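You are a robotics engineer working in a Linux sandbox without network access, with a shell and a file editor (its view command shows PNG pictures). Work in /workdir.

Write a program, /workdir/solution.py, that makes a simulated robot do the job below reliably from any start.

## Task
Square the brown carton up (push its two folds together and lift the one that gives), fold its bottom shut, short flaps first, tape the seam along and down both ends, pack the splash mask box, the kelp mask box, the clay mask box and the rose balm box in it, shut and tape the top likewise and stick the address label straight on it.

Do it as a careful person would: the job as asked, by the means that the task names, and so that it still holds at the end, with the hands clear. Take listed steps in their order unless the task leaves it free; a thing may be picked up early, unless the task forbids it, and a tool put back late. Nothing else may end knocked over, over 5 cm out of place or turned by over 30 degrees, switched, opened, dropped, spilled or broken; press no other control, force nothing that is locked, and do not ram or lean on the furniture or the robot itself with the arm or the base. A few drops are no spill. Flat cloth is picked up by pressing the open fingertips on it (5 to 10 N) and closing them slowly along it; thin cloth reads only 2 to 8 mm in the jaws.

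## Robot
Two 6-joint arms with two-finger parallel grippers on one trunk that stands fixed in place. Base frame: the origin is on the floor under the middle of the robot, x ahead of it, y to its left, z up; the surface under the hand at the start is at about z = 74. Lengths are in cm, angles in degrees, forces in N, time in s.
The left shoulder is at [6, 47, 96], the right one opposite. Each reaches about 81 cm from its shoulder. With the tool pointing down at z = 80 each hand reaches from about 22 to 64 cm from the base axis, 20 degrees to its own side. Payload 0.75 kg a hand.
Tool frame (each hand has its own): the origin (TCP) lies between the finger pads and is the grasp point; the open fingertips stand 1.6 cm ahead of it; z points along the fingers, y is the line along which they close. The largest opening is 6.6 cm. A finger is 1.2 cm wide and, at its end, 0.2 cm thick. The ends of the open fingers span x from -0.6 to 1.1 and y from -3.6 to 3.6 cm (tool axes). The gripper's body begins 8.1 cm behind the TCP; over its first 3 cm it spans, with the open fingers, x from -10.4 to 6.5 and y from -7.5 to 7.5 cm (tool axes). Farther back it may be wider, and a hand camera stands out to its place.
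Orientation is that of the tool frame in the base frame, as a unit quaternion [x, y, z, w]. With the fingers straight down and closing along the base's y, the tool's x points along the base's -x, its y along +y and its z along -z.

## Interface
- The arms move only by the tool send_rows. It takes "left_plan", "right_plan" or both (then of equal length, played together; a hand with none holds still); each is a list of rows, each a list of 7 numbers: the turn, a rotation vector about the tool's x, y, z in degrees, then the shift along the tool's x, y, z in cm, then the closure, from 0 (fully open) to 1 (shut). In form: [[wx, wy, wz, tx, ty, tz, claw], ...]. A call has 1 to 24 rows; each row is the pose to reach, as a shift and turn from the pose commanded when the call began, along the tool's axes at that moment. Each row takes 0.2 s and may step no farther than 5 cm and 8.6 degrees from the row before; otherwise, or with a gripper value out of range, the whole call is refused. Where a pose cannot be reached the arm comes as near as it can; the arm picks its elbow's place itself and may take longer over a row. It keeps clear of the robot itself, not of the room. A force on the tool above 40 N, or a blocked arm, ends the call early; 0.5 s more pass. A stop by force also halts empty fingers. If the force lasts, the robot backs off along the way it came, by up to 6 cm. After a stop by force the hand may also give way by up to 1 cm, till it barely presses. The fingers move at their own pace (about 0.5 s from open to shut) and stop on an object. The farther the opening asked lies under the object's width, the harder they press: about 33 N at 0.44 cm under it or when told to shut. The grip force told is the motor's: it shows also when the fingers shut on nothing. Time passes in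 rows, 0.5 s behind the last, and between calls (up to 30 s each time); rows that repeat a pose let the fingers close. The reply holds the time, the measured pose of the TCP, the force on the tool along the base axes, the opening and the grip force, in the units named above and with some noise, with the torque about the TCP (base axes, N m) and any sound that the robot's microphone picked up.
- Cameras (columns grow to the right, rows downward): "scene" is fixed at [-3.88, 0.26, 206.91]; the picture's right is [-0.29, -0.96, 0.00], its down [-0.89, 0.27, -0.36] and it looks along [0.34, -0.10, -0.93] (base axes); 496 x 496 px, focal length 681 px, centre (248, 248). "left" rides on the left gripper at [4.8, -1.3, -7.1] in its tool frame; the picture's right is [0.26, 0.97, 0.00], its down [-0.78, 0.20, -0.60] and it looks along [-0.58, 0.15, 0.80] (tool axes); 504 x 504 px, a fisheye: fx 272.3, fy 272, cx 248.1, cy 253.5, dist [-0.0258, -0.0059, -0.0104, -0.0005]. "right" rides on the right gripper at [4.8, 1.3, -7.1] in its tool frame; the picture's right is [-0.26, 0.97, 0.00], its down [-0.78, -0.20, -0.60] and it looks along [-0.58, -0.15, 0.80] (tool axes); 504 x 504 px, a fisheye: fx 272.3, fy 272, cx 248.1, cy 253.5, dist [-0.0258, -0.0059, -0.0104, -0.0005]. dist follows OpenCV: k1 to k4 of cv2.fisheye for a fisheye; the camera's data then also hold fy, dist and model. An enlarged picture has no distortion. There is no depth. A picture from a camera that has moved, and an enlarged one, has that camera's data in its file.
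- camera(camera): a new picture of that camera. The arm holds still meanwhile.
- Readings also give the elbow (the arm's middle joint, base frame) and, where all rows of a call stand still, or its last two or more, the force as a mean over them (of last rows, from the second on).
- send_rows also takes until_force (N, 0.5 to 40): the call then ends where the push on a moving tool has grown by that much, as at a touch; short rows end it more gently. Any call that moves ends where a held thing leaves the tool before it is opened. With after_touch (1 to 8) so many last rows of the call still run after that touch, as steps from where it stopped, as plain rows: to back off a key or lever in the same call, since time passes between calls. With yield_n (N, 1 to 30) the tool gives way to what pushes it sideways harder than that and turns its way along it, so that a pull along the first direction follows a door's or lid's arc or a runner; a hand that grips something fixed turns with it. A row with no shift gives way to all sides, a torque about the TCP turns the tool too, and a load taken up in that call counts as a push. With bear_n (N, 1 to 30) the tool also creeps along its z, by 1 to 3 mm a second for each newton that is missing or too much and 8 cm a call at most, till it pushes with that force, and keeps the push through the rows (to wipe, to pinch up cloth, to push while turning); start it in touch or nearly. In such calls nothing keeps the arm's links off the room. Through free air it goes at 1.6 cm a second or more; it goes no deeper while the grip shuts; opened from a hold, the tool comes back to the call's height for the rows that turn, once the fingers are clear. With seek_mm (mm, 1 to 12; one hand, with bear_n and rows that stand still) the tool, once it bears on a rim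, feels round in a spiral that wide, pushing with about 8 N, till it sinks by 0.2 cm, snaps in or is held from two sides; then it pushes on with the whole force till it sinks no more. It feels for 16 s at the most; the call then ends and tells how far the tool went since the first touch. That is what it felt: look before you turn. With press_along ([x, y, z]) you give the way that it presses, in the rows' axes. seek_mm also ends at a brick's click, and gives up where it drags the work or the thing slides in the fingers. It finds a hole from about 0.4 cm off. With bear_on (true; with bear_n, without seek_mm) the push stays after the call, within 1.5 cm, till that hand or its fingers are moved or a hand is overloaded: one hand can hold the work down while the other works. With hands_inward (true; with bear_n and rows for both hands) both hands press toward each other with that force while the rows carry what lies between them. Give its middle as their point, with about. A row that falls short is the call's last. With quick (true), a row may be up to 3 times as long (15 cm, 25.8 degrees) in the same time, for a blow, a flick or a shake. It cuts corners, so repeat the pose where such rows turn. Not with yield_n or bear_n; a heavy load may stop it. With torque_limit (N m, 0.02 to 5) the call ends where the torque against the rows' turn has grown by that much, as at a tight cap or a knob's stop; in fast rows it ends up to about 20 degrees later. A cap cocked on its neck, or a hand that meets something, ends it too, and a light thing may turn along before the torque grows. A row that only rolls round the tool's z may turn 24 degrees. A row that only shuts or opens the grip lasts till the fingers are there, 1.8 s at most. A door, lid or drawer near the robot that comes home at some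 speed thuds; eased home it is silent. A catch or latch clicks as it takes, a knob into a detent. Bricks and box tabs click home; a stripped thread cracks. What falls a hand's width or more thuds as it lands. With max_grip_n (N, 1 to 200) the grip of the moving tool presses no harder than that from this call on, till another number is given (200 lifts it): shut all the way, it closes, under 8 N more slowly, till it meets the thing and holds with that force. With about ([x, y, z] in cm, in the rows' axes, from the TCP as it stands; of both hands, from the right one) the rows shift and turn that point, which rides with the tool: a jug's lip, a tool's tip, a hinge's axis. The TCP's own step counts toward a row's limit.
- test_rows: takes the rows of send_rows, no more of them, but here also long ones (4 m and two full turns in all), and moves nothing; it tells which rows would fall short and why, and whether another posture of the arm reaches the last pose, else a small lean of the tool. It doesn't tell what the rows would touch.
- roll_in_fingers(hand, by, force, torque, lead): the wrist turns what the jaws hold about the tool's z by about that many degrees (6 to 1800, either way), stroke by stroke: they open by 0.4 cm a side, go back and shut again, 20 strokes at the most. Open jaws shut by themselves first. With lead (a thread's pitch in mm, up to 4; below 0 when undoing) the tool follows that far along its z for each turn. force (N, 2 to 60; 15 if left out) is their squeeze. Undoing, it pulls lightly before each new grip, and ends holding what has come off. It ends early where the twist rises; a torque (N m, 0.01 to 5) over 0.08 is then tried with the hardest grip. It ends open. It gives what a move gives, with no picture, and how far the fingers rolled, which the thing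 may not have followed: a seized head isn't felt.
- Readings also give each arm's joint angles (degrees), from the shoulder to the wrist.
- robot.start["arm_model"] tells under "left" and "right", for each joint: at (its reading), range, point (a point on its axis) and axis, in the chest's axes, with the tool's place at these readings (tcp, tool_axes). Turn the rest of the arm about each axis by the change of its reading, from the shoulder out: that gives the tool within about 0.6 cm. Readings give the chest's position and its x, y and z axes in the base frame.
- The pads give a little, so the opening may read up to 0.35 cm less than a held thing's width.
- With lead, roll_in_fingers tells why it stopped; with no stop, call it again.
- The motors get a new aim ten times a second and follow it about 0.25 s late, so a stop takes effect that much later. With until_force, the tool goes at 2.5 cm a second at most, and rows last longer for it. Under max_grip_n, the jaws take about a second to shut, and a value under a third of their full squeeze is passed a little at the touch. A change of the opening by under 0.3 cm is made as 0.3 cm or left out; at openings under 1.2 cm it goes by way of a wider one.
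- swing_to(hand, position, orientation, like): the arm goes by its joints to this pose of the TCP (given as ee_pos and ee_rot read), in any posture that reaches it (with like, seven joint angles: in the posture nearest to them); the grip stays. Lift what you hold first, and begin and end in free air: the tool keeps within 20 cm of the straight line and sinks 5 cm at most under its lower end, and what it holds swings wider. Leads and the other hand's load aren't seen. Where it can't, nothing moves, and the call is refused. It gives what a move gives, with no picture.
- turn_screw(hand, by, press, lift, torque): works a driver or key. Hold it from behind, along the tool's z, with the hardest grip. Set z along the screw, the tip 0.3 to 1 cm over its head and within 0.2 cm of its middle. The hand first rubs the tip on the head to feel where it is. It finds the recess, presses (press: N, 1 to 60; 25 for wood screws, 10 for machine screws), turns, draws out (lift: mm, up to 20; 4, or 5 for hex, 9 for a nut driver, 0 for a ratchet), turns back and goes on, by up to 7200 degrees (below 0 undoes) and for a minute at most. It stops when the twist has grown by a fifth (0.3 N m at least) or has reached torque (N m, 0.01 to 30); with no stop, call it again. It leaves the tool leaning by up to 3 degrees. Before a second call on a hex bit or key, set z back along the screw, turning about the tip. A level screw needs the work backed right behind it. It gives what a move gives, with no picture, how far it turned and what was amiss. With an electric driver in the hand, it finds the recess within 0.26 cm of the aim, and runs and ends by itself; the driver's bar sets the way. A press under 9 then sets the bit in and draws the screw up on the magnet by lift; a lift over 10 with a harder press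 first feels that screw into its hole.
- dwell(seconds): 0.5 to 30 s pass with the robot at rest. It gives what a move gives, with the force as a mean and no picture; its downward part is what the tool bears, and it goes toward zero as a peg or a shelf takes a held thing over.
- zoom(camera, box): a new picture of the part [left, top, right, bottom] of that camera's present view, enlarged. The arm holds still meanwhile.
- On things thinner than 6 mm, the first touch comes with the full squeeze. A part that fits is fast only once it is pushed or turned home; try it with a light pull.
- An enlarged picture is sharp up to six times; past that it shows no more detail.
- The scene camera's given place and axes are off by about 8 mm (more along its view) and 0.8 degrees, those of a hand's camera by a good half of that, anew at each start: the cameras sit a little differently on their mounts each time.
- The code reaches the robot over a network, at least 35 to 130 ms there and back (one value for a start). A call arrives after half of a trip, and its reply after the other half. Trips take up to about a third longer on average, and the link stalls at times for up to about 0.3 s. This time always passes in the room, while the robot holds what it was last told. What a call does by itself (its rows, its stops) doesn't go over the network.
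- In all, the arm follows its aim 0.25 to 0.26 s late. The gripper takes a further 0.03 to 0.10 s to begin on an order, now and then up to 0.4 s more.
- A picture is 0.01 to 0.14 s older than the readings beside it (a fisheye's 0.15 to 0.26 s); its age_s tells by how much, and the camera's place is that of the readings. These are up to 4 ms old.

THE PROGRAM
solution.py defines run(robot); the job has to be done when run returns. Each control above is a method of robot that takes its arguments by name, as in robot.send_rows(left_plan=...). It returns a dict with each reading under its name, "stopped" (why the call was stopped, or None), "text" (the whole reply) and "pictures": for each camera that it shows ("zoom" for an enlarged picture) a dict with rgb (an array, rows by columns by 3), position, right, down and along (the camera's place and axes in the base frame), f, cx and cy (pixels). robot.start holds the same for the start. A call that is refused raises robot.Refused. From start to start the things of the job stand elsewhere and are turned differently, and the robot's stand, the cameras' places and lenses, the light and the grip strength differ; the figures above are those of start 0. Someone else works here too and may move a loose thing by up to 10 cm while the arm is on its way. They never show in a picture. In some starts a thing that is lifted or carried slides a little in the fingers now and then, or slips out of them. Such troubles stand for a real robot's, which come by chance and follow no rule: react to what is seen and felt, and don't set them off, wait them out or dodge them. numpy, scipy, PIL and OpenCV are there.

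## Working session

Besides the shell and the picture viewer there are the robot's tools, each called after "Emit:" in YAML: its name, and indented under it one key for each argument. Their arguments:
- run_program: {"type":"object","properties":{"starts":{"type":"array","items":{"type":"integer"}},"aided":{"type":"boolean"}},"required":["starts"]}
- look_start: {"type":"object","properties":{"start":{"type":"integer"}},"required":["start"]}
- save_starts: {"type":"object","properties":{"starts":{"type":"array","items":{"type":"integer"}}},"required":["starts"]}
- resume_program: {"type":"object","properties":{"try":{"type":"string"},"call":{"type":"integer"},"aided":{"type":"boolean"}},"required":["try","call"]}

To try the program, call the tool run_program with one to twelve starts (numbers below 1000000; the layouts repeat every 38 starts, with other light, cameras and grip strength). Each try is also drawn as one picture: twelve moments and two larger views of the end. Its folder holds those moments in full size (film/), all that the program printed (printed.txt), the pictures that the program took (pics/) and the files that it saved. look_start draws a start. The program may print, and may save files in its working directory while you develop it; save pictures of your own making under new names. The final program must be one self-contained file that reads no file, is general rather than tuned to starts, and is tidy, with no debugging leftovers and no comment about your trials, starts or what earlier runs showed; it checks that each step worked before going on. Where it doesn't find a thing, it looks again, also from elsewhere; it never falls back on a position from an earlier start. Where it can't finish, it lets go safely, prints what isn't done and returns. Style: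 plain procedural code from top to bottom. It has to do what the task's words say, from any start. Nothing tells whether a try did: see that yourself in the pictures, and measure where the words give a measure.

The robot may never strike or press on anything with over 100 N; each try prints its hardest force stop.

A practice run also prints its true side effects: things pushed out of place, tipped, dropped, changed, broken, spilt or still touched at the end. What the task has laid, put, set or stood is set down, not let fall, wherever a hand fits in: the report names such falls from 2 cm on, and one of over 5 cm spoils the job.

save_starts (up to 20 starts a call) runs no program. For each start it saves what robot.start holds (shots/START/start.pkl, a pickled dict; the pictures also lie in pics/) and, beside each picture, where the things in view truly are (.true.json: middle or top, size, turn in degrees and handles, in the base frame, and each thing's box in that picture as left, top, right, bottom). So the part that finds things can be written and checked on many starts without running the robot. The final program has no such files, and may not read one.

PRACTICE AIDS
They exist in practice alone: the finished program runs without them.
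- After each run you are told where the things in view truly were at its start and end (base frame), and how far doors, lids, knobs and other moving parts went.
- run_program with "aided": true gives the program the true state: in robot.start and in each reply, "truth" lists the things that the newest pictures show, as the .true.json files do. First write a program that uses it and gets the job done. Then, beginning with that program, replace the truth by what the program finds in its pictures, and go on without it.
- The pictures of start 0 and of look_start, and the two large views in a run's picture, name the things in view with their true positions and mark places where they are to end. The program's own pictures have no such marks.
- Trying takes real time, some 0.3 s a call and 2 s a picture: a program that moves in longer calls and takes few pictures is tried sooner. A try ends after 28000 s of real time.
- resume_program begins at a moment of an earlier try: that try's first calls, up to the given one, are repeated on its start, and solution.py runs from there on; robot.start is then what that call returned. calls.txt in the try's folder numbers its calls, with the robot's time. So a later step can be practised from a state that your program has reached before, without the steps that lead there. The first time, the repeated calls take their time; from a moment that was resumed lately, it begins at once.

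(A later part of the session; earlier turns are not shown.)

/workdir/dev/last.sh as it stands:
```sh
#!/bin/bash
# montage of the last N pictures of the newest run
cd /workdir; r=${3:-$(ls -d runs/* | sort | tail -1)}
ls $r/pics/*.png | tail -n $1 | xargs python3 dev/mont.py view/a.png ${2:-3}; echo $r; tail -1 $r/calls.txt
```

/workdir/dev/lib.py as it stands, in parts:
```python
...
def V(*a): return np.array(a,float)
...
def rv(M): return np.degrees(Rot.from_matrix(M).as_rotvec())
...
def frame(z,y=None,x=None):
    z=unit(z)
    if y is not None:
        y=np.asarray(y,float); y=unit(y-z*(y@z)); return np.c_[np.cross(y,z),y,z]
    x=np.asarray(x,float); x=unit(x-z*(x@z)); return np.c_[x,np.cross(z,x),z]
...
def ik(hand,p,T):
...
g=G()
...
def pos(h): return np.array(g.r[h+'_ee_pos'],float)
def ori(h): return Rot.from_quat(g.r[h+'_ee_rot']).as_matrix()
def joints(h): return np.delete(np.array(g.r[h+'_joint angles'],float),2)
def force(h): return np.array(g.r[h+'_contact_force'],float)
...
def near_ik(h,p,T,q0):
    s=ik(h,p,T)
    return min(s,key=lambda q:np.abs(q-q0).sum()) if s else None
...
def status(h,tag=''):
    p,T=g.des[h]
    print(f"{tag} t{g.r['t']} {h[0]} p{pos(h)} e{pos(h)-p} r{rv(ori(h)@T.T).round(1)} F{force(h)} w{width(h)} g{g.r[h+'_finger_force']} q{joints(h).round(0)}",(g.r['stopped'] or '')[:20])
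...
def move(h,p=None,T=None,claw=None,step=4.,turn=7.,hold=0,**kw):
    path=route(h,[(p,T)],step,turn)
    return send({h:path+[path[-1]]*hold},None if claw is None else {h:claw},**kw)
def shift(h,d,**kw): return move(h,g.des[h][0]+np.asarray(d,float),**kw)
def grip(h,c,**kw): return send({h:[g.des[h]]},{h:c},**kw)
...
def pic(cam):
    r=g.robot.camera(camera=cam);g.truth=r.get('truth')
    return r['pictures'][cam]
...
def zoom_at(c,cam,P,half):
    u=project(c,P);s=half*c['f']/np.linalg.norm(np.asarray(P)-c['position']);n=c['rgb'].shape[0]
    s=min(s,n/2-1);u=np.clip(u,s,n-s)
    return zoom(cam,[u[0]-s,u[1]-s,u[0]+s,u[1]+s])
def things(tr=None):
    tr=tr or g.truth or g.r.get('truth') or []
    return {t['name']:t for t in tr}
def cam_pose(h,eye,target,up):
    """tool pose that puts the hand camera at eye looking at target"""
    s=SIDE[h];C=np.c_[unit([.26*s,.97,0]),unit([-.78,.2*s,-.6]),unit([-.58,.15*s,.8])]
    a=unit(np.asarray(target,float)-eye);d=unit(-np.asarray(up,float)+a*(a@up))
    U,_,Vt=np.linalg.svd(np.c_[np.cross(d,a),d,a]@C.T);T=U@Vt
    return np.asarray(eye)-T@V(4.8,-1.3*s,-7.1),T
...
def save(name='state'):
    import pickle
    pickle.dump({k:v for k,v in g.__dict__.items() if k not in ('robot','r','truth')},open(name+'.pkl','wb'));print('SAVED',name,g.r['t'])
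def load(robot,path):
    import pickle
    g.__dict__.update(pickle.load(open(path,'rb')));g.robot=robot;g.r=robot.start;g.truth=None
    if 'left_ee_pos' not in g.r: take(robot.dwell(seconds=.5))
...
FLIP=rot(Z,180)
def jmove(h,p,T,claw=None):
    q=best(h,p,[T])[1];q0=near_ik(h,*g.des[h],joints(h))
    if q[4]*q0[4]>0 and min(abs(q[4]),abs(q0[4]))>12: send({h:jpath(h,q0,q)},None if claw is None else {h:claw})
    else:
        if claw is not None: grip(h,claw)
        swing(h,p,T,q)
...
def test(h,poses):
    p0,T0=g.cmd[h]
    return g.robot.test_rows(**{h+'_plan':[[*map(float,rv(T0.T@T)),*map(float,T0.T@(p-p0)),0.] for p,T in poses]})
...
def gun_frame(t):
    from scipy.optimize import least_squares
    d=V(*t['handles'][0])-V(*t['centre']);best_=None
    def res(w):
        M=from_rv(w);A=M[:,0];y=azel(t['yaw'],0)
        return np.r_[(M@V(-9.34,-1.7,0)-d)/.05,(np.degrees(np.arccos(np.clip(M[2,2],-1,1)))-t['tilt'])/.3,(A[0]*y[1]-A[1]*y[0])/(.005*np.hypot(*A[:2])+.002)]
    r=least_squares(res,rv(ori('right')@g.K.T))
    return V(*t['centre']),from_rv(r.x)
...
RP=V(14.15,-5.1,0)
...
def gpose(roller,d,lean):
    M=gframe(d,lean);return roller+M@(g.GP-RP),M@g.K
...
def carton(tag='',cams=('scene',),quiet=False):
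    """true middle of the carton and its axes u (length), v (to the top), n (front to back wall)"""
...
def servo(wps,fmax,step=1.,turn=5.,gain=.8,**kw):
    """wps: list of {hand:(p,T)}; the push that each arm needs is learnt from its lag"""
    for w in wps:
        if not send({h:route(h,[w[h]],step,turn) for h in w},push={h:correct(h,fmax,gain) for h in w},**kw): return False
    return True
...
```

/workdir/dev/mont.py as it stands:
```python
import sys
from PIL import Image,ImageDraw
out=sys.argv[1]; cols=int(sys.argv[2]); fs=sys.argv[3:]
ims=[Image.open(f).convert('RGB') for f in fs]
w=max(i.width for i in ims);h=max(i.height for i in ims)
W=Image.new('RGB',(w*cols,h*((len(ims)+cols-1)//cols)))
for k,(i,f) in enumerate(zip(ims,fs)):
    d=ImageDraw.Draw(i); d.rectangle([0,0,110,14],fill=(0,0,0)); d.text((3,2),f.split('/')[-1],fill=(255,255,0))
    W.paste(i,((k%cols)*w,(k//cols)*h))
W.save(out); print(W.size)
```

View /workdir/runs/062_start24/film.png

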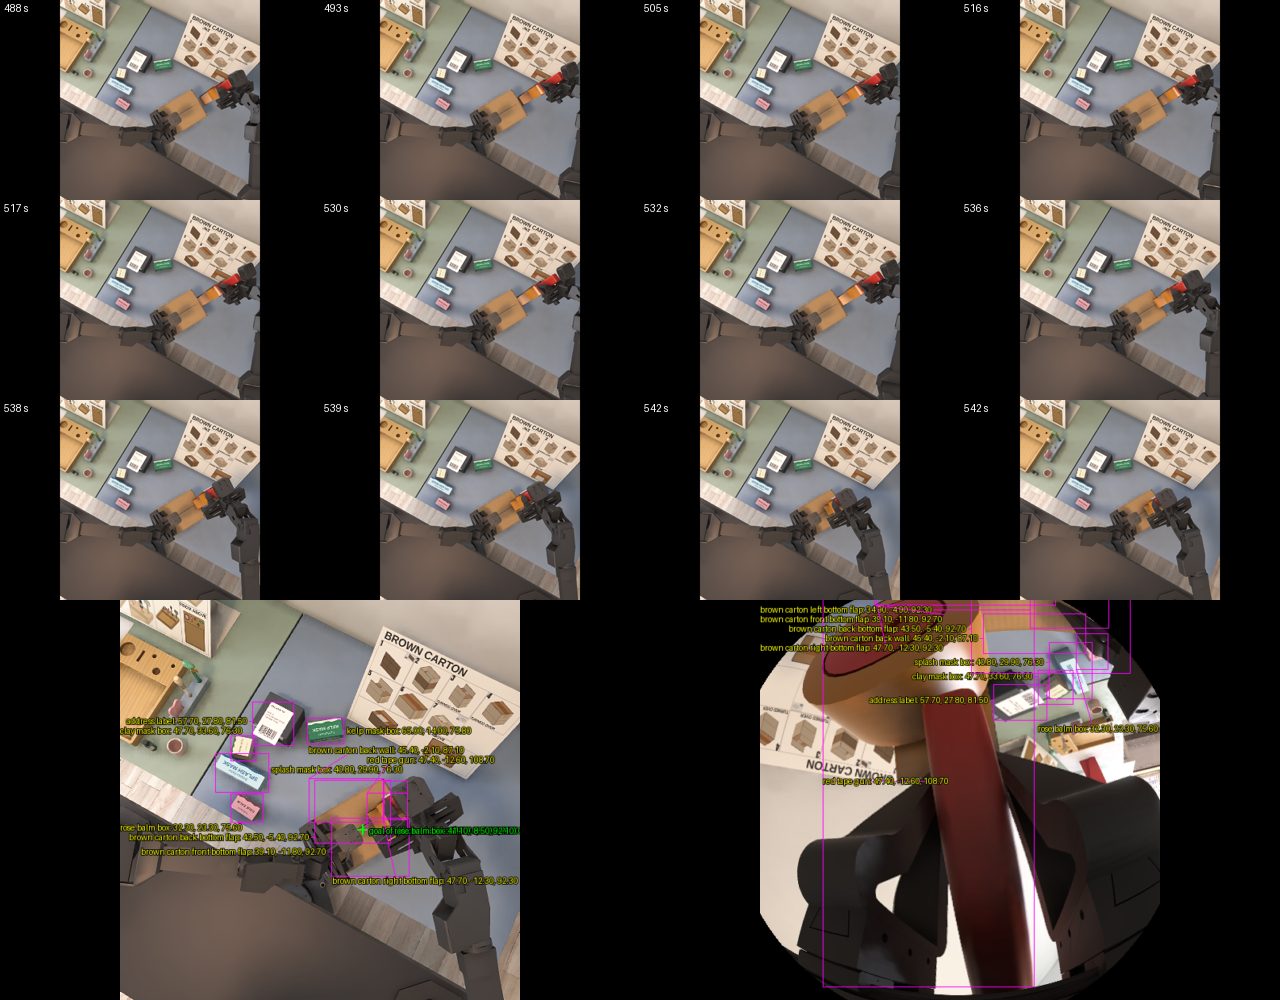

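```bash
cd /workdir; cat > dev/tape_util.py <<'E'
def where(tag,cams=('scene','right','left')):
    for cam in cams:
        pic(cam);t=things().get('red tape gun')
        if t: break
    c,M=gun_frame(t);r=c+M@RP-g.top;M0=ori('right')@g.K.T
    print(tag,g.r['t'],'roller',V(r@g.d,r@np.cross(g.d,Z),r[2]),'lean',np.degrees(np.arctan2(M[2,1],-M[2,0])).round(1),'skew',rv(M0.T@M).round(1),'F',force('right'),'e',pos('right')-g.des['right'][0])
E
cat dev/tape_util.py - <<'E' | dev/mk.sh
def run(robot):
    load(robot,'/workdir/runs/062_start24/state.pkl')
    h='right';top,d=g.top,g.d;n=np.cross(d,Z)
    P=lambda s,z,lean=0:gpose(top+d*s+Z*z,d,lean)
    for s in (-1,1,2.5): servo([{h:P(s,.9,5)}],8,step=.7);where(f's{s}')
    carton('a');status('left')
    L='left';p,T=g.des[L]
    move(L,p+Z*3+d*1,push={L:np.zeros(3)},step=1);carton('left off');pic('left')
    T2=frame(-Z-n*.9,y=d)
    for Tt in (T2,T2@FLIP): print([q.round(0) for q in ik(L,top+n*6+d*3+Z*1.2,Tt)],joints(L))
    eye=top+n*22-d*16+Z*6
    move(L,p+Z*6+d*3+n*8)
    for e,tg in ((top+n*20-d*14+Z*8,top-d*11-Z*1),):
        p2,T3=cam_pose(L,e,tg,Z);print(p2,[q.round(0) for q in ik(L,p2,T3)])
    c=pic('left');save()
E
```

```text
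(no output)
```

Emit:
resume_program:
  try: "062_start24"
  call: 323
  aided: true

```text
start 24: the program ran to its end; ended at 550 s after 12 calls; force stops 0; side effects: order gun is still touched; picture: runs/063_start24/film.png
truly, at the start (base frame, cm): brown carton middle [46.2, -3.3, 74.2], turned -90.0 degrees; splash mask box middle [47.6, 17.2, 76.3], turned 78.0 degrees; brown carton inside top [41.2, -3.3, 81.8], turned -90.0 degrees; kelp mask box middle [65.0, 14.0, 75.8], turned 129.0 degrees; clay mask box middle [46.6, 33.3, 76.3], turned -170.0 degrees; rose balm box middle [32.3, 23.3, 75.6], turned 86.0 degrees; address label middle [57.7, 27.8, 81.5], turned -90.0 degrees; brown carton front bottom flap middle [36.8, -3.3, 74.2], turned to 0.0 degrees (shut 90.0, open 0.0); brown carton back bottom flap middle [36.8, -18.2, 75.1], turned to 0.0 degrees (shut 90.0, open 0.0); brown carton left bottom flap middle [37.2, 0.3, 74.8], turned to 0.0 degrees (shut 90.0, open 0.0); brown carton back wall middle [46.2, -18.2, 75.1], turned to 178.0 degrees (shut 90.0, open 0.0); brown carton left wall middle [46.2, 0.3, 74.8], turned to 2.0 degrees (shut 90.0, open 0.0); label feeder middle [60.3, 27.7, 77.7], turned -90.0 degrees; small pink bowl middle [38.2, 51.7, 75.8], turned -90.0 degrees; brown carton front top flap middle [55.6, -3.3, 74.2], turned to 0.0 degrees (shut 90.0, open 0.0); brown carton left top flap middle [55.2, 0.3, 74.8], turned to 0.0 degrees (shut 90.0, open 0.0)
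truly, at the end (base frame, cm): brown carton middle [37.1, -15.0, 87.1], turned -31.0 degrees; splash mask box middle [40.8, 29.9, 76.3], turned 90.0 degrees; brown carton inside top [41.1, -8.4, 92.1], turned -31.0 degrees; kelp mask box middle [65.0, 14.0, 75.8], turned 129.0 degrees; clay mask box middle [47.7, 33.6, 76.3], turned -163.0 degrees; rose balm box middle [32.3, 23.3, 75.6], turned 86.0 degrees; address label middle [57.7, 27.8, 81.5], turned -90.0 degrees; red tape gun middle [42.7, -9.7, 108.7], turned -33.0 degrees; brown carton left bottom flap middle [34.9, -4.8, 92.3], turned to 90.1 degrees (shut 90.0, open 0.0); brown carton back bottom flap middle [43.5, -5.3, 92.7], turned to 90.3 degrees (shut 90.0, open 0.0); brown carton left wall middle [31.7, -2.7, 87.1], turned to 88.2 degrees (shut 90.0, open 0.0); brown carton back wall middle [45.5, -2.0, 87.1], turned to 91.8 degrees (shut 90.0, open 0.0); brown carton front bottom flap middle [39.1, -11.7, 92.7], turned to 90.3 degrees (shut 90.0, open 0.0); brown carton right bottom flap middle [47.6, -12.2, 92.3], turned to 90.1 degrees (shut 90.0, open 0.0); brown carton left top flap middle [31.7, -2.7, 78.1], turned to -0.0 degrees (shut 90.0, open 0.0); brown carton back top flap middle [45.4, -2.2, 77.8], turned to 2.0 degrees (shut 90.0, open 0.0)
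truly, parts that move: brown carton front bottom flap turns from 90 (shut) to 0 (open) degrees: 0 at the start, 0 to 90.3 on the way, 90.3 at the end; brown carton back bottom flap turns from 90 (shut) to 0 (open) degrees: 0 at the start, 0 to 90.3 on the way, 90.3 at the end; brown carton left bottom flap turns from 90 (shut) to 0 (open) degrees: 0 at the start, 0 to 90.1 on the way, 90.1 at the end; brown carton back wall turns from 90 (shut) to 0 (open) degrees: 178 at the start, 91.8 to 178 on the way, 91.8 at the end; brown carton left wall turns from 90 (shut) to 0 (open) degrees: 2 at the start, 2 to 88.2 on the way, 88.2 at the end; brown carton front top flap turns from 90 (shut) to 0 (open) degrees: 0 at the start, 0 to 0 on the way, 0 at the end; brown carton left top flap turns from 90 (shut) to 0 (open) degrees: 0 at the start, 0 to 0 on the way, -0 at the end; brown carton right bottom flap turns from 90 (shut) to 0 (open) degrees: 90 at the start, 90 to 90.1 on the way, 90.1 at the end
  ! 543.6 {'heard': 'rip'}
s-1 543.6 roller [-2.13 -0.07  1.14] lean 7.3 skew [ 2.7 -1.4  0.7] F [2.4 0.4 9.7] e [-0.   -0.24  0.93]
  ! 545.0 {'heard': 'rip'}
s1 545.0 roller [-0.28 -0.27  1.13] lean 7.4 skew [-0.3 -1.5  0.8] F [ 2.  -0.2  9.6] e [ 0.03 -0.32  0.93]
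  ! 546.4 {'heard': 'rip'}
s2.5 546.4 roller [ 1.46 -0.23  1.16] lean 6.9 skew [ 0.8 -1.6  0.4] F [ 3.2  0.  11. ] e [-0.02 -0.24  0.96]
a 546.4 mid [41.3 -8.6 87.1] u [ 0.86 -0.51 -0.  ] v [-0.  0. -1.] th 88.2 bf=90 bk=90 bl=90 br=90 tl=0 
 t546.4 l p[35.55 -5.22 94.69] e[ 0.09 -0.11  0.93] r[-1.1 -0.6 -0.2] F[-0.8 -0.3 17.1] w6.55 g0.1 q[ 66.  34.  68. -22.  53.  45.] 
left off 548.0 mid [41.3 -8.5 87.1] u [ 0.86 -0.52 -0.  ] v [-0.  0. -1.] th 88.2 bf=90 bk=90 bl=90 br=90 tl=0 
[array([41., 50., 44., 42., 80., 96.]), array([  41.,   50.,   44., -138.,  -80.,  -84.])] [ 67.   31.7  67.6 -21.4  57.8  44.3]
[array([ 41.,  50.,  44.,  42.,  80., -84.]), array([  41.,   50.,   44., -138.,  -80.,   96.])] [ 67.   31.7  67.6 -21.4  57.8  44.3]
[58.45 -4.77 97.6 ] []
SAVED state 549.5
```

```bash
cd /workdir; cat dev/tape_util.py - <<'E' | dev/mk.sh
def run(robot):
    load(robot,'/workdir/runs/063_start24/state.pkl')
    h='right';top,d=g.top,g.d;n=np.cross(d,Z);L='left'
    P=lambda s,z,lean=0:gpose(top+d*s+Z*z,d,lean)
    T2=frame(-Z-n*.9,y=d)
    p=top+n*5.2-d*4+Z*1.0
    move(L,p+Z*5+n*4,T2,claw=1);move(L,p+Z*1,step=1);move(L,p,push={L:-Z*12},step=.5);status(L);carton('held');pic('left')
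    W=[(4,.9,10),(6,.9,15),(8,.9,20),(10,.9,30),(12,.9,40),(12.6,-2,45),(12.6,-7,45),(12.6,-7,25)]
    for w in W: print(w,P(*w)[0],near_ik(h,*P(*w),joints(h)))
    print(test(h,[P(*w) for w in W])['text'])
    save()
E
```

```text
(no output)
```

```bash
cd /workdir; tail -1 runs/063_start24/calls.txt
```

```text
335 549.7 s camera
```

Emit:
resume_program:
  try: "063_start24"
  call: 335
  aided: true

```text
start 24: the program ran to its end; ended at 555 s after 6 calls; force stops 0; side effects: order carton back bottom is still touched; order gun is still touched; picture: runs/064_start24/film.png
truly, at the start (base frame, cm): brown carton middle [46.2, -3.3, 74.2], turned -90.0 degrees; splash mask box middle [47.6, 17.2, 76.3], turned 78.0 degrees; brown carton inside top [41.2, -3.3, 81.8], turned -90.0 degrees; kelp mask box middle [65.0, 14.0, 75.8], turned 129.0 degrees; clay mask box middle [46.6, 33.3, 76.3], turned -170.0 degrees; rose balm box middle [32.3, 23.3, 75.6], turned 86.0 degrees; address label middle [57.7, 27.8, 81.5], turned -90.0 degrees; brown carton front bottom flap middle [36.8, -3.3, 74.2], turned to 0.0 degrees (shut 90.0, open 0.0); brown carton back bottom flap middle [36.8, -18.2, 75.1], turned to 0.0 degrees (shut 90.0, open 0.0); brown carton left bottom flap middle [37.2, 0.3, 74.8], turned to 0.0 degrees (shut 90.0, open 0.0); brown carton back wall middle [46.2, -18.2, 75.1], turned to 178.0 degrees (shut 90.0, open 0.0); brown carton left wall middle [46.2, 0.3, 74.8], turned to 2.0 degrees (shut 90.0, open 0.0); label feeder middle [60.3, 27.7, 77.7], turned -90.0 degrees; small pink bowl middle [38.2, 51.7, 75.8], turned -90.0 degrees; brown carton front top flap middle [55.6, -3.3, 74.2], turned to 0.0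 degrees (shut 90.0, open 0.0); brown carton left top flap middle [55.2, 0.3, 74.8], turned to 0.0 degrees (shut 90.0, open 0.0)
truly, at the end (base frame, cm): brown carton middle [37.0, -15.2, 87.1], turned -31.0 degrees; splash mask box middle [40.8, 29.9, 76.3], turned 90.0 degrees; brown carton inside top [40.9, -8.6, 92.1], turned -31.0 degrees; kelp mask box middle [65.0, 14.0, 75.8], turned 129.0 degrees; clay mask box middle [47.7, 33.6, 76.3], turned -163.0 degrees; rose balm box middle [32.3, 23.3, 75.6], turned 86.0 degrees; address label middle [57.7, 27.8, 81.5], turned -90.0 degrees; brown carton back bottom flap middle [43.3, -5.6, 92.7], turned to 90.3 degrees (shut 90.0, open 0.0); brown carton back wall middle [45.3, -2.3, 87.1], turned to 91.8 degrees (shut 90.0, open 0.0); red tape gun middle [42.6, -9.8, 108.7], turned -39.0 degrees; brown carton left bottom flap middle [34.8, -5.0, 92.3], turned to 90.1 degrees (shut 90.0, open 0.0); brown carton front bottom flap middle [38.9, -11.9, 92.7], turned to 90.3 degrees (shut 90.0, open 0.0); brown carton right bottom flap middle [47.5, -12.5, 92.3], turned to 90.1 degrees (shut 90.0, open 0.0); brown carton left wall middle [31.6, -2.9, 87.1], turned to 88.2 degrees (shut 90.0, open 0.0); label feeder middle [60.3, 27.7, 77.7], turned -90.0 degrees; carton leaflet middle [82.1, -10.7, 87.3], turned -90.0 degrees
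truly, parts that move: brown carton front bottom flap turns from 90 (shut) to 0 (open) degrees: 0 at the start, 0 to 90.3 on the way, 90.3 at the end; brown carton back bottom flap turns from 90 (shut) to 0 (open) degrees: 0 at the start, 0 to 90.3 on the way, 90.3 at the end; brown carton left bottom flap turns from 90 (shut) to 0 (open) degrees: 0 at the start, 0 to 90.1 on the way, 90.1 at the end; brown carton back wall turns from 90 (shut) to 0 (open) degrees: 178 at the start, 91.8 to 178 on the way, 91.8 at the end; brown carton left wall turns from 90 (shut) to 0 (open) degrees: 2 at the start, 2 to 88.2 on the way, 88.2 at the end; brown carton front top flap turns from 90 (shut) to 0 (open) degrees: 0 at the start, 0 to 0 on the way, 0 at the end; brown carton left top flap turns from 90 (shut) to 0 (open) degrees: 0 at the start, 0 to 0 on the way, -0 at the end; brown carton right bottom flap turns from 90 (shut) to 0 (open) degrees: 90 at the start, 90 to 90.1 on the way, 90.1 at the end
UNREACHABLE left [43.98 -0.1  99.26]
UNREACHABLE left [44.76 -0.48 99.21]
UNREACHABLE left [45.54 -0.86 99.15]
UNREACHABLE left [46.32 -1.24 99.1 ]
UNREACHABLE left [47.1  -1.62 99.04]
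UNREACHABLE left [47.88 -2.   98.99]
UNREACHABLE left [48.66 -2.38 98.93]
UNREACHABLE left [49.44 -2.75 98.88]
  ! 552.2 {'left hand out of reach, approached as far as the arm can': 'row 9 (row 9: the arm is stretched; short by 0.7 cm and 4.0 degrees)'}
UNREACHABLE left [49.1  -3.33 98.21]
UNREACHABLE left [48.76 -3.9  97.54]
UNREACHABLE left [48.42 -4.47 96.88]
UNREACHABLE left [48.08 -5.05 96.21]
UNREACHABLE left [47.74 -5.62 95.54]
UNREACHABLE left [47.4  -6.19 94.88]
UNREACHABLE left [47.4  -6.19 94.38]
UNREACHABLE left [47.4  -6.19 93.88]
 t555.1 l p[43.72 -1.24 94.79] e[-3.68  4.95  0.91] r[  9.2 -37.7 -35.7] F[-6.   7.4  7.9] w0.0 g23.1 q[48. 52. 30. 13. 86. 64.] 
held 555.1 mid [41.2 -8.7 87.1] u [ 0.86 -0.52 -0.  ] v [-0.  0. -1.] th 88.2 bf=90 bk=90 bl=90 br=90 tk=0 tl=0 
(4, 0.9, 10) [ 38.37  -5.36 113.47] [54.48  6.63 77.67 -7.72 53.29 -8.05]
(6, 0.9, 15) [ 35.17  -3.46 113.37] [ 61.77   6.35  78.87 -18.43  53.84   0.46]
(8, 0.9, 20) [ 31.99  -1.57 113.13] [ 68.9    7.29  78.95 -28.41  56.07   8.25]
(10, 0.9, 30) [ 27.43   1.14 112.21] [ 79.31  11.08  77.89 -43.46  61.8   17.76]
(12, 0.9, 40) [ 23.05   3.74 110.73] [ 88.    17.27  74.87 -54.8   69.05  23.24]
(12.6, -2, 45) [ 21.29   4.79 106.9 ] [ 91.23  21.31  77.87 -60.94  69.74  29.4 ]
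(12.6, -7, 45) [ 21.29   4.79 101.9 ] [ 91.23  23.63  84.03 -64.02  65.81  37.52]
(12.6, -7, 25) [ 26.6    1.64 104.85] [ 79.1   12.17  89.26 -45.03  51.17  29.05]
every row is in reach
SAVED state 555.1
```

```bash
cd /workdir; cat dev/tape_util.py - <<'E' | dev/mk.sh
def run(robot):
    load(robot,'/workdir/runs/063_start24/state.pkl')
    h='right';top,d=g.top,g.d;n=np.cross(d,Z);L='left'
    P=lambda s,z,lean=0:gpose(top+d*s+Z*z,d,lean)
    T2=frame(-Z-n*.9,y=d)
    p=top+n*5.2+d*3+Z*1.0
    move(L,p+Z*3+n*2.5,T2,claw=1);move(L,p+Z*.7,step=1);move(L,p,push={L:-Z*12},step=.5);status(L);carton('held');pic('left')
    for w in [(4,.9,10),(6,.9,15),(8,.9,20),(10,.9,30)]: servo([{h:P(*w)}],9,step=.7);where(str(w))
    save('s10')
    c0=lambda a,r,l:(11.4+r*np.sin(np.radians(a))-.2,r*np.cos(np.radians(a))-.2,l)
    for w in [c0(0,1.2,38),c0(40,1.2,42),c0(80,1.2,45),(12.4,-2,45),(12.4,-4,45),(12.4,-6,45),(12.4,-7.5,45)]: servo([{h:P(*w)}],6,step=.5);where(str(np.round(w,1)))
    carton('b');pic('left');save('down')
    for l in (38,32,26,20): move(h,*P(12.4,-7.5,l),turn=3);where(f'l{l}')
    carton('c');pic('left');pic('right')
    save()
E
```

```text
(no output)
```

Emit:
resume_program:
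  try: "063_start24"
  call: 335
  aided: true

```text
start 24: the program ran to its end; ended at 582 s after 40 calls; force stops 0; side effects: order carton back bottom is still touched; order gun is still touched; picture: runs/065_start24/film.png
truly, at the start (base frame, cm): brown carton middle [46.2, -3.3, 74.2], turned -90.0 degrees; splash mask box middle [47.6, 17.2, 76.3], turned 78.0 degrees; brown carton inside top [41.2, -3.3, 81.8], turned -90.0 degrees; kelp mask box middle [65.0, 14.0, 75.8], turned 129.0 degrees; clay mask box middle [46.6, 33.3, 76.3], turned -170.0 degrees; rose balm box middle [32.3, 23.3, 75.6], turned 86.0 degrees; address label middle [57.7, 27.8, 81.5], turned -90.0 degrees; brown carton front bottom flap middle [36.8, -3.3, 74.2], turned to 0.0 degrees (shut 90.0, open 0.0); brown carton back bottom flap middle [36.8, -18.2, 75.1], turned to 0.0 degrees (shut 90.0, open 0.0); brown carton left bottom flap middle [37.2, 0.3, 74.8], turned to 0.0 degrees (shut 90.0, open 0.0); brown carton back wall middle [46.2, -18.2, 75.1], turned to 178.0 degrees (shut 90.0, open 0.0); brown carton left wall middle [46.2, 0.3, 74.8], turned to 2.0 degrees (shut 90.0, open 0.0); label feeder middle [60.3, 27.7, 77.7], turned -90.0 degrees; small pink bowl middle [38.2, 51.7, 75.8], turned -90.0 degrees; brown carton front top flap middle [55.6, -3.3, 74.2], turned to 0.0 degrees (shut 90.0, open 0.0); brown carton left top flap middle [55.2, 0.3, 74.8], turned to 0.0 degrees (shut 90.0, open 0.0)
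truly, at the end (base frame, cm): brown carton middle [36.9, -15.4, 87.1], turned -31.0 degrees; splash mask box middle [40.8, 29.9, 76.3], turned 90.0 degrees; brown carton inside top [40.9, -8.8, 92.1], turned -31.0 degrees; kelp mask box middle [65.0, 14.0, 75.8], turned 129.0 degrees; clay mask box middle [47.7, 33.6, 76.3], turned -163.0 degrees; rose balm box middle [32.3, 23.3, 75.6], turned 86.0 degrees; address label middle [57.7, 27.8, 81.5], turned -90.0 degrees; brown carton back bottom flap middle [43.2, -5.7, 92.7], turned to 90.3 degrees (shut 90.0, open 0.0); brown carton left bottom flap middle [34.7, -5.2, 92.3], turned to 90.3 degrees (shut 90.0, open 0.0); brown carton back wall middle [45.2, -2.4, 87.1], turned to 91.8 degrees (shut 90.0, open 0.0); brown carton front bottom flap middle [38.9, -12.1, 92.7], turned to 90.3 degrees (shut 90.0, open 0.0); red tape gun middle [28.6, -7.4, 100.3], turned -102.0 degrees; brown carton right bottom flap middle [47.4, -12.6, 92.3], turned to 90.3 degrees (shut 90.0, open 0.0); brown carton left wall middle [31.5, -3.1, 87.1], turned to 88.2 degrees (shut 90.0, open 0.0); brown carton right wall middle [50.6, -14.7, 87.1], turned to 88.2 degrees (shut 90.0, open 0.0); brown carton left top flap middle [31.5, -3.1, 78.1], turned to -0.0 degrees (shut 90.0, open 0.0)
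truly, parts that move: brown carton front bottom flap turns from 90 (shut) to 0 (open) degrees: 0 at the start, 0 to 90.3 on the way, 90.3 at the end; brown carton back bottom flap turns from 90 (shut) to 0 (open) degrees: 0 at the start, 0 to 90.4 on the way, 90.3 at the end; brown carton left bottom flap turns from 90 (shut) to 0 (open) degrees: 0 at the start, 0 to 90.5 on the way, 90.3 at the end; brown carton back wall turns from 90 (shut) to 0 (open) degrees: 178 at the start, 91.8 to 178 on the way, 91.8 at the end; brown carton left wall turns from 90 (shut) to 0 (open) degrees: 2 at the start, 2 to 88.2 on the way, 88.2 at the end; brown carton front top flap turns from 90 (shut) to 0 (open) degrees: 0 at the start, 0 to 0 on the way, 0 at the end; brown carton left top flap turns from 90 (shut) to 0 (open) degrees: 0 at the start, 0 to 0 on the way, -0 at the end; brown carton right bottom flap turns from 90 (shut) to 0 (open) degrees: 90.1 at the start, 90.1 to 90.3 on the way, 90.3 at the end
 t556.1 l p[41.57 -2.55 94.84] e[0.19 0.07 0.96] r[-0.5 -0.5 -0.3] F[ 0.7  1.8 19.5] w0.0 g23.4 q[42. 50. 42. 42. 81. 96.] 
held 556.1 mid [41.2 -8.7 87.1] u [ 0.86 -0.52 -0.  ] v [ 0.  0. -1.] th 88.2 bf=90 bk=90 bl=90 br=90 tk=0 
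  ! 558.0 {'heard': 'rip'}
(4, 0.9, 10) 558.0 roller [ 2.48 -0.56  1.1 ] lean 12.7 skew [ 0.2 -2.5  0.7] F [ 1.6 -0.1  8.4] e [ 0.05 -0.29  0.96]
(6, 0.9, 15) 560.0 roller [ 3.63 -0.81  1.09] lean 19.4 skew [ 1.4 -2.8  2. ] F [ 1.4  0.1 10.8] e [ 0.13 -0.43  0.86]
  ! 562.0 {'heard': 'rip'}
(8, 0.9, 20) 562.0 roller [ 3.94 -0.9   1.16] lean 30.6 skew [ 1.7 -3.5  7.4] F [2.  0.4 9.4] e [0.08 0.08 0.08]
(10, 0.9, 30) 564.4 roller [ 5.67 -1.31  1.24] lean 41.2 skew [ 1.4 -3.8  8.2] F [ 1.3 -2.   6.6] e [ 0.27  0.01 -0.51]
SAVED s10 564.4
  ! 566.7 {'heard': 'rip'}
[11.2  1.  38. ] 566.7 roller [ 7.47 -1.41  1.17] lean 48.7 skew [ 0.9 -3.8  7.9] F [ 1.2 -2.5  2.7] e [-0.15  0.13 -1.  ]
  ! 568.5 {'heard': 'rip'}
[12.   0.7 42. ] 568.5 roller [ 8.36 -1.56  1.21] lean 52.7 skew [ 0.5 -3.9  8.1] F [ 0.4 -2.5 -0.5] e [-0.18  0.1  -0.86]
[12.4  0.  45. ] 570.0 roller [ 8.75 -1.34  1.01] lean 55.5 skew [ 0.8 -3.9  7.4] F [-0.4 -2.2  2. ] e [-0.02  0.09 -0.48]
[12.4 -2.  45. ] 571.8 roller [ 8.32 -1.54  1.16] lean 58.7 skew [-2.4 -6.7  9. ] F [-0.6  1.6  8.4] e [-0.33  0.41  0.81]
[12.4 -4.  45. ] 573.4 roller [ 6.73 -4.17  1.48] lean 64.9 skew [-14.  -13.7  13.9] F [0.1 1.4 8.3] e [-0.14  0.26  0.55]
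[12.4 -6.  45. ] 574.9 roller [ 5.71 -5.17  1.54] lean 70.5 skew [-16.7 -16.9  17.5] F [-0.4  2.7 13.3] e [-0.02  0.08  0.66]
[12.4 -7.5 45. ] 576.3 roller [ 5.16 -6.49  1.63] lean 75.6 skew [-17.5 -20.7  21. ] F [-1.4  3.  13.4] e [0.15 0.06 0.3 ]
b 576.3 mid [41.  -8.9 87.1] u [ 0.86 -0.52  0.  ] v [-0. -0. -1.] th 88.2 bf=90 bk=90 bl=90 br=90 
SAVED down 576.3
l38 577.9 roller [ 3.92 -7.33  1.78] lean 68.7 skew [-18.5 -22.9  22.3] F [-1.1  3.  11.1] e [ 0.32 -0.13  0.93]
l32 579.1 roller [ 3.2  -7.67  1.78] lean 62.7 skew [-19.7 -24.8  22.5] F [-1.1  4.7 12.5] e [ 0.1  -0.05  1.36]
l26 580.2 roller [ 2.4  -8.36  1.83] lean 55.9 skew [-21.2 -27.3  22.1] F [-0.3  4.2 16.3] e [ 0.1  -0.04  1.92]
  ! 581.4 {'heard': 'snap'}
l20 581.4 roller [ 13.32 -14.97  -4.07] lean 23.7 skew [ -1.8 -41.5  -3.1] F [-1.6  0.6 -5.2] e [ 0.66 -0.99 -0.62]
c 581.4 mid [41.1 -8.9 87.1] u [ 0.86 -0.52 -0.  ] v [-0. -0. -1.] th 88.2 bf=90 bk=90 bl=90 br=90 
SAVED state 581.4
```

```bash
cd /workdir; ls runs/065_start24/pics | grep png | tail -8; python3 dev/mont.py view/a.png 3 $(ls runs/065_start24/pics/*left.png | tail -3) $(ls runs/065_start24/pics/*scene.png | tail -1) $(ls runs/065_start24/pics/*right.png | tail -1)
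```

```text
426_left.png
428_scene.png
430_scene.png
432_scene.png
434_scene.png
435_scene.png
436_left.png
437_right.png
(1512, 1008)
```

View /workdir/view/a.png

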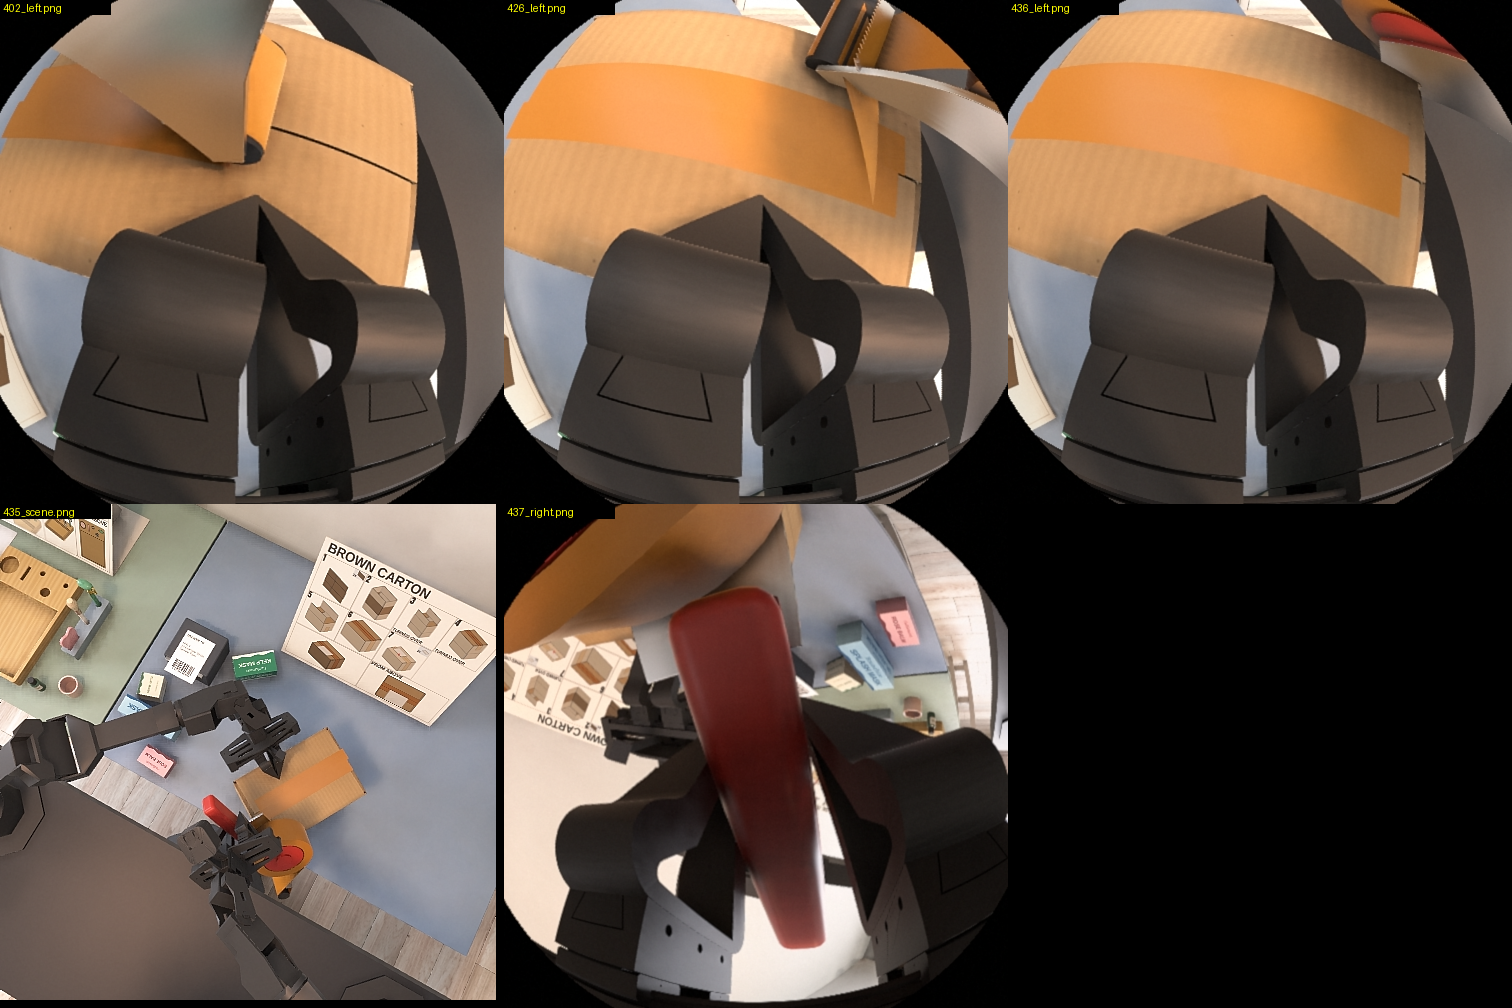

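```bash
cd /workdir; tail -1 runs/065_start24/calls.txt; cat dev/tape_util.py - <<'E' | dev/mk.sh
def run(robot):
    load(robot,'/workdir/runs/065_start24/state.pkl')
    h='right';top,d=g.top,g.d;n=np.cross(d,Z);L='left'
    shift(h,V(0,-8,10));move(h,V(35,-55,100));move(h,V(35,-55,96));grip(h,0);shift(h,Z*10)
    for e,tg in ((top-d*24-n*4+Z*4,top-d*11-Z*2),(top-d*14-n*3+Z*12,top-d*10)):
        p,T=cam_pose(h,e,tg,Z)
        print(p,[q.round(0) for q in ik(h,p,T)])
        if not ik(h,p,T):
            p,T=cam_pose(h,e,tg,n);print(p,[q.round(0) for q in ik(h,p,T)])
        if not ik(h,p,T):
            p,T=cam_pose(h,e,tg,-Z);print(p,[q.round(0) for q in ik(h,p,T)])
        jmove(h,p+Z*8,T);move(h,p,T);c=pic(h);zoom_at(c,h,tg,8)
E
```

```text
375 581.9 s camera
```

Emit:
resume_program:
  try: "065_start24"
  call: 375
  aided: true

```text
start 24: the program ran to its end; ended at 604 s after 14 calls; force stops 0; side effects: order carton back bottom is still touched; order gun is still touched; picture: runs/066_start24/film.png
truly, at the start (base frame, cm): brown carton middle [46.2, -3.3, 74.2], turned -90.0 degrees; splash mask box middle [47.6, 17.2, 76.3], turned 78.0 degrees; brown carton inside top [41.2, -3.3, 81.8], turned -90.0 degrees; kelp mask box middle [65.0, 14.0, 75.8], turned 129.0 degrees; clay mask box middle [46.6, 33.3, 76.3], turned -170.0 degrees; rose balm box middle [32.3, 23.3, 75.6], turned 86.0 degrees; address label middle [57.7, 27.8, 81.5], turned -90.0 degrees; brown carton front bottom flap middle [36.8, -3.3, 74.2], turned to 0.0 degrees (shut 90.0, open 0.0); brown carton back bottom flap middle [36.8, -18.2, 75.1], turned to 0.0 degrees (shut 90.0, open 0.0); brown carton left bottom flap middle [37.2, 0.3,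 74.8], turned to 0.0 degrees (shut 90.0, open 0.0); brown carton back wall middle [46.2, -18.2, 75.1], turned to 178.0 degrees (shut 90.0, open 0.0); brown carton left wall middle [46.2, 0.3, 74.8], turned to 2.0 degrees (shut 90.0, open 0.0); label feeder middle [60.3, 27.7, 77.7], turned -90.0 degrees; small pink bowl middle [38.2, 51.7, 75.8], turned -90.0 degrees; brown carton front top flap middle [55.6, -3.3, 74.2], turned to 0.0 degrees (shut 90.0, open 0.0); brown carton left top flap middle [55.2, 0.3, 74.8], turned to 0.0 degrees (shut 90.0, open 0.0)
truly, at the end (base frame, cm): brown carton middle [36.9, -15.3, 87.1], turned -31.0 degrees; splash mask box middle [40.8, 29.9, 76.3], turned 90.0 degrees; brown carton inside top [40.9, -8.8, 92.1], turned -31.0 degrees; kelp mask box middle [65.0, 14.0, 75.8], turned 129.0 degrees; clay mask box middle [47.7, 33.6, 76.3], turned -163.0 degrees; rose balm box middle [32.3, 23.3, 75.6], turned 86.0 degrees; address label middle [57.7, 27.8, 81.5], turned -90.0 degrees; brown carton back bottom flap middle [43.3, -5.7, 92.7], turned to 90.3 degrees (shut 90.0, open 0.0); brown carton right bottom flap middle [47.4, -12.6, 92.3], turned to 90.3 degrees (shut 90.0, open 0.0); brown carton left bottom flap middle [34.7, -5.2, 92.3], turned to 90.3 degrees (shut 90.0, open 0.0); brown carton back wall middle [45.2, -2.4, 87.1], turned to 91.8 degrees (shut 90.0, open 0.0); brown carton front bottom flap middle [38.9, -12.1, 92.7], turned to 90.1 degrees (shut 90.0, open 0.0); brown carton right wall middle [50.6, -14.7, 87.1], turned to 88.2 degrees (shut 90.0, open 0.0); brown carton left wall middle [31.5, -3.1, 87.1], turned to 88.2 degrees (shut 90.0, open 0.0); brown carton back top flap middle [45.3, -2.4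, 77.8], turned to -1.3 degrees (shut 90.0, open 0.0); brown carton right top flap middle [50.6, -14.7, 78.1], turned to -0.0 degrees (shut 90.0, open 0.0)
truly, parts that move: brown carton front bottom flap turns from 90 (shut) to 0 (open) degrees: 0 at the start, 0 to 90.3 on the way, 90.1 at the end; brown carton back bottom flap turns from 90 (shut) to 0 (open) degrees: 0 at the start, 0 to 90.4 on the way, 90.3 at the end; brown carton left bottom flap turns from 90 (shut) to 0 (open) degrees: 0 at the start, 0 to 90.5 on the way, 90.3 at the end; brown carton back wall turns from 90 (shut) to 0 (open) degrees: 178 at the start, 91.8 to 178 on the way, 91.8 at the end; brown carton left wall turns from 90 (shut) to 0 (open) degrees: 2 at the start, 2 to 88.2 on the way, 88.2 at the end; brown carton front top flap turns from 90 (shut) to 0 (open) degrees: 0 at the start, 0 to 0 on the way, 0 at the end; brown carton left top flap turns from 90 (shut) to 0 (open) degrees: 0 at the start, 0 to 0 on the way, -0 at the end; brown carton right bottom flap turns from 90 (shut) to 0 (open) degrees: 90.1 at the start, 90.1 to 90.3 on the way, 90.3 at the end
[ 54.47 -18.39  93.62] []
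[ 54.74 -18.25  93.44] [array([ 11.,  44.,  76.,  80.,  77., 117.]), array([  11.,   44.,   76., -100.,  -77.,  -63.])]
[ 50.41 -15.06  96.98] [array([17., 42., 63., 59., 87., 61.]), array([  17.,   42.,   63., -121.,  -87., -119.])]
```

```bash
cd /workdir; dev/last.sh 4 4
```

```text
(2016, 504)
runs/066_start24
389 603.6 s zoom
```

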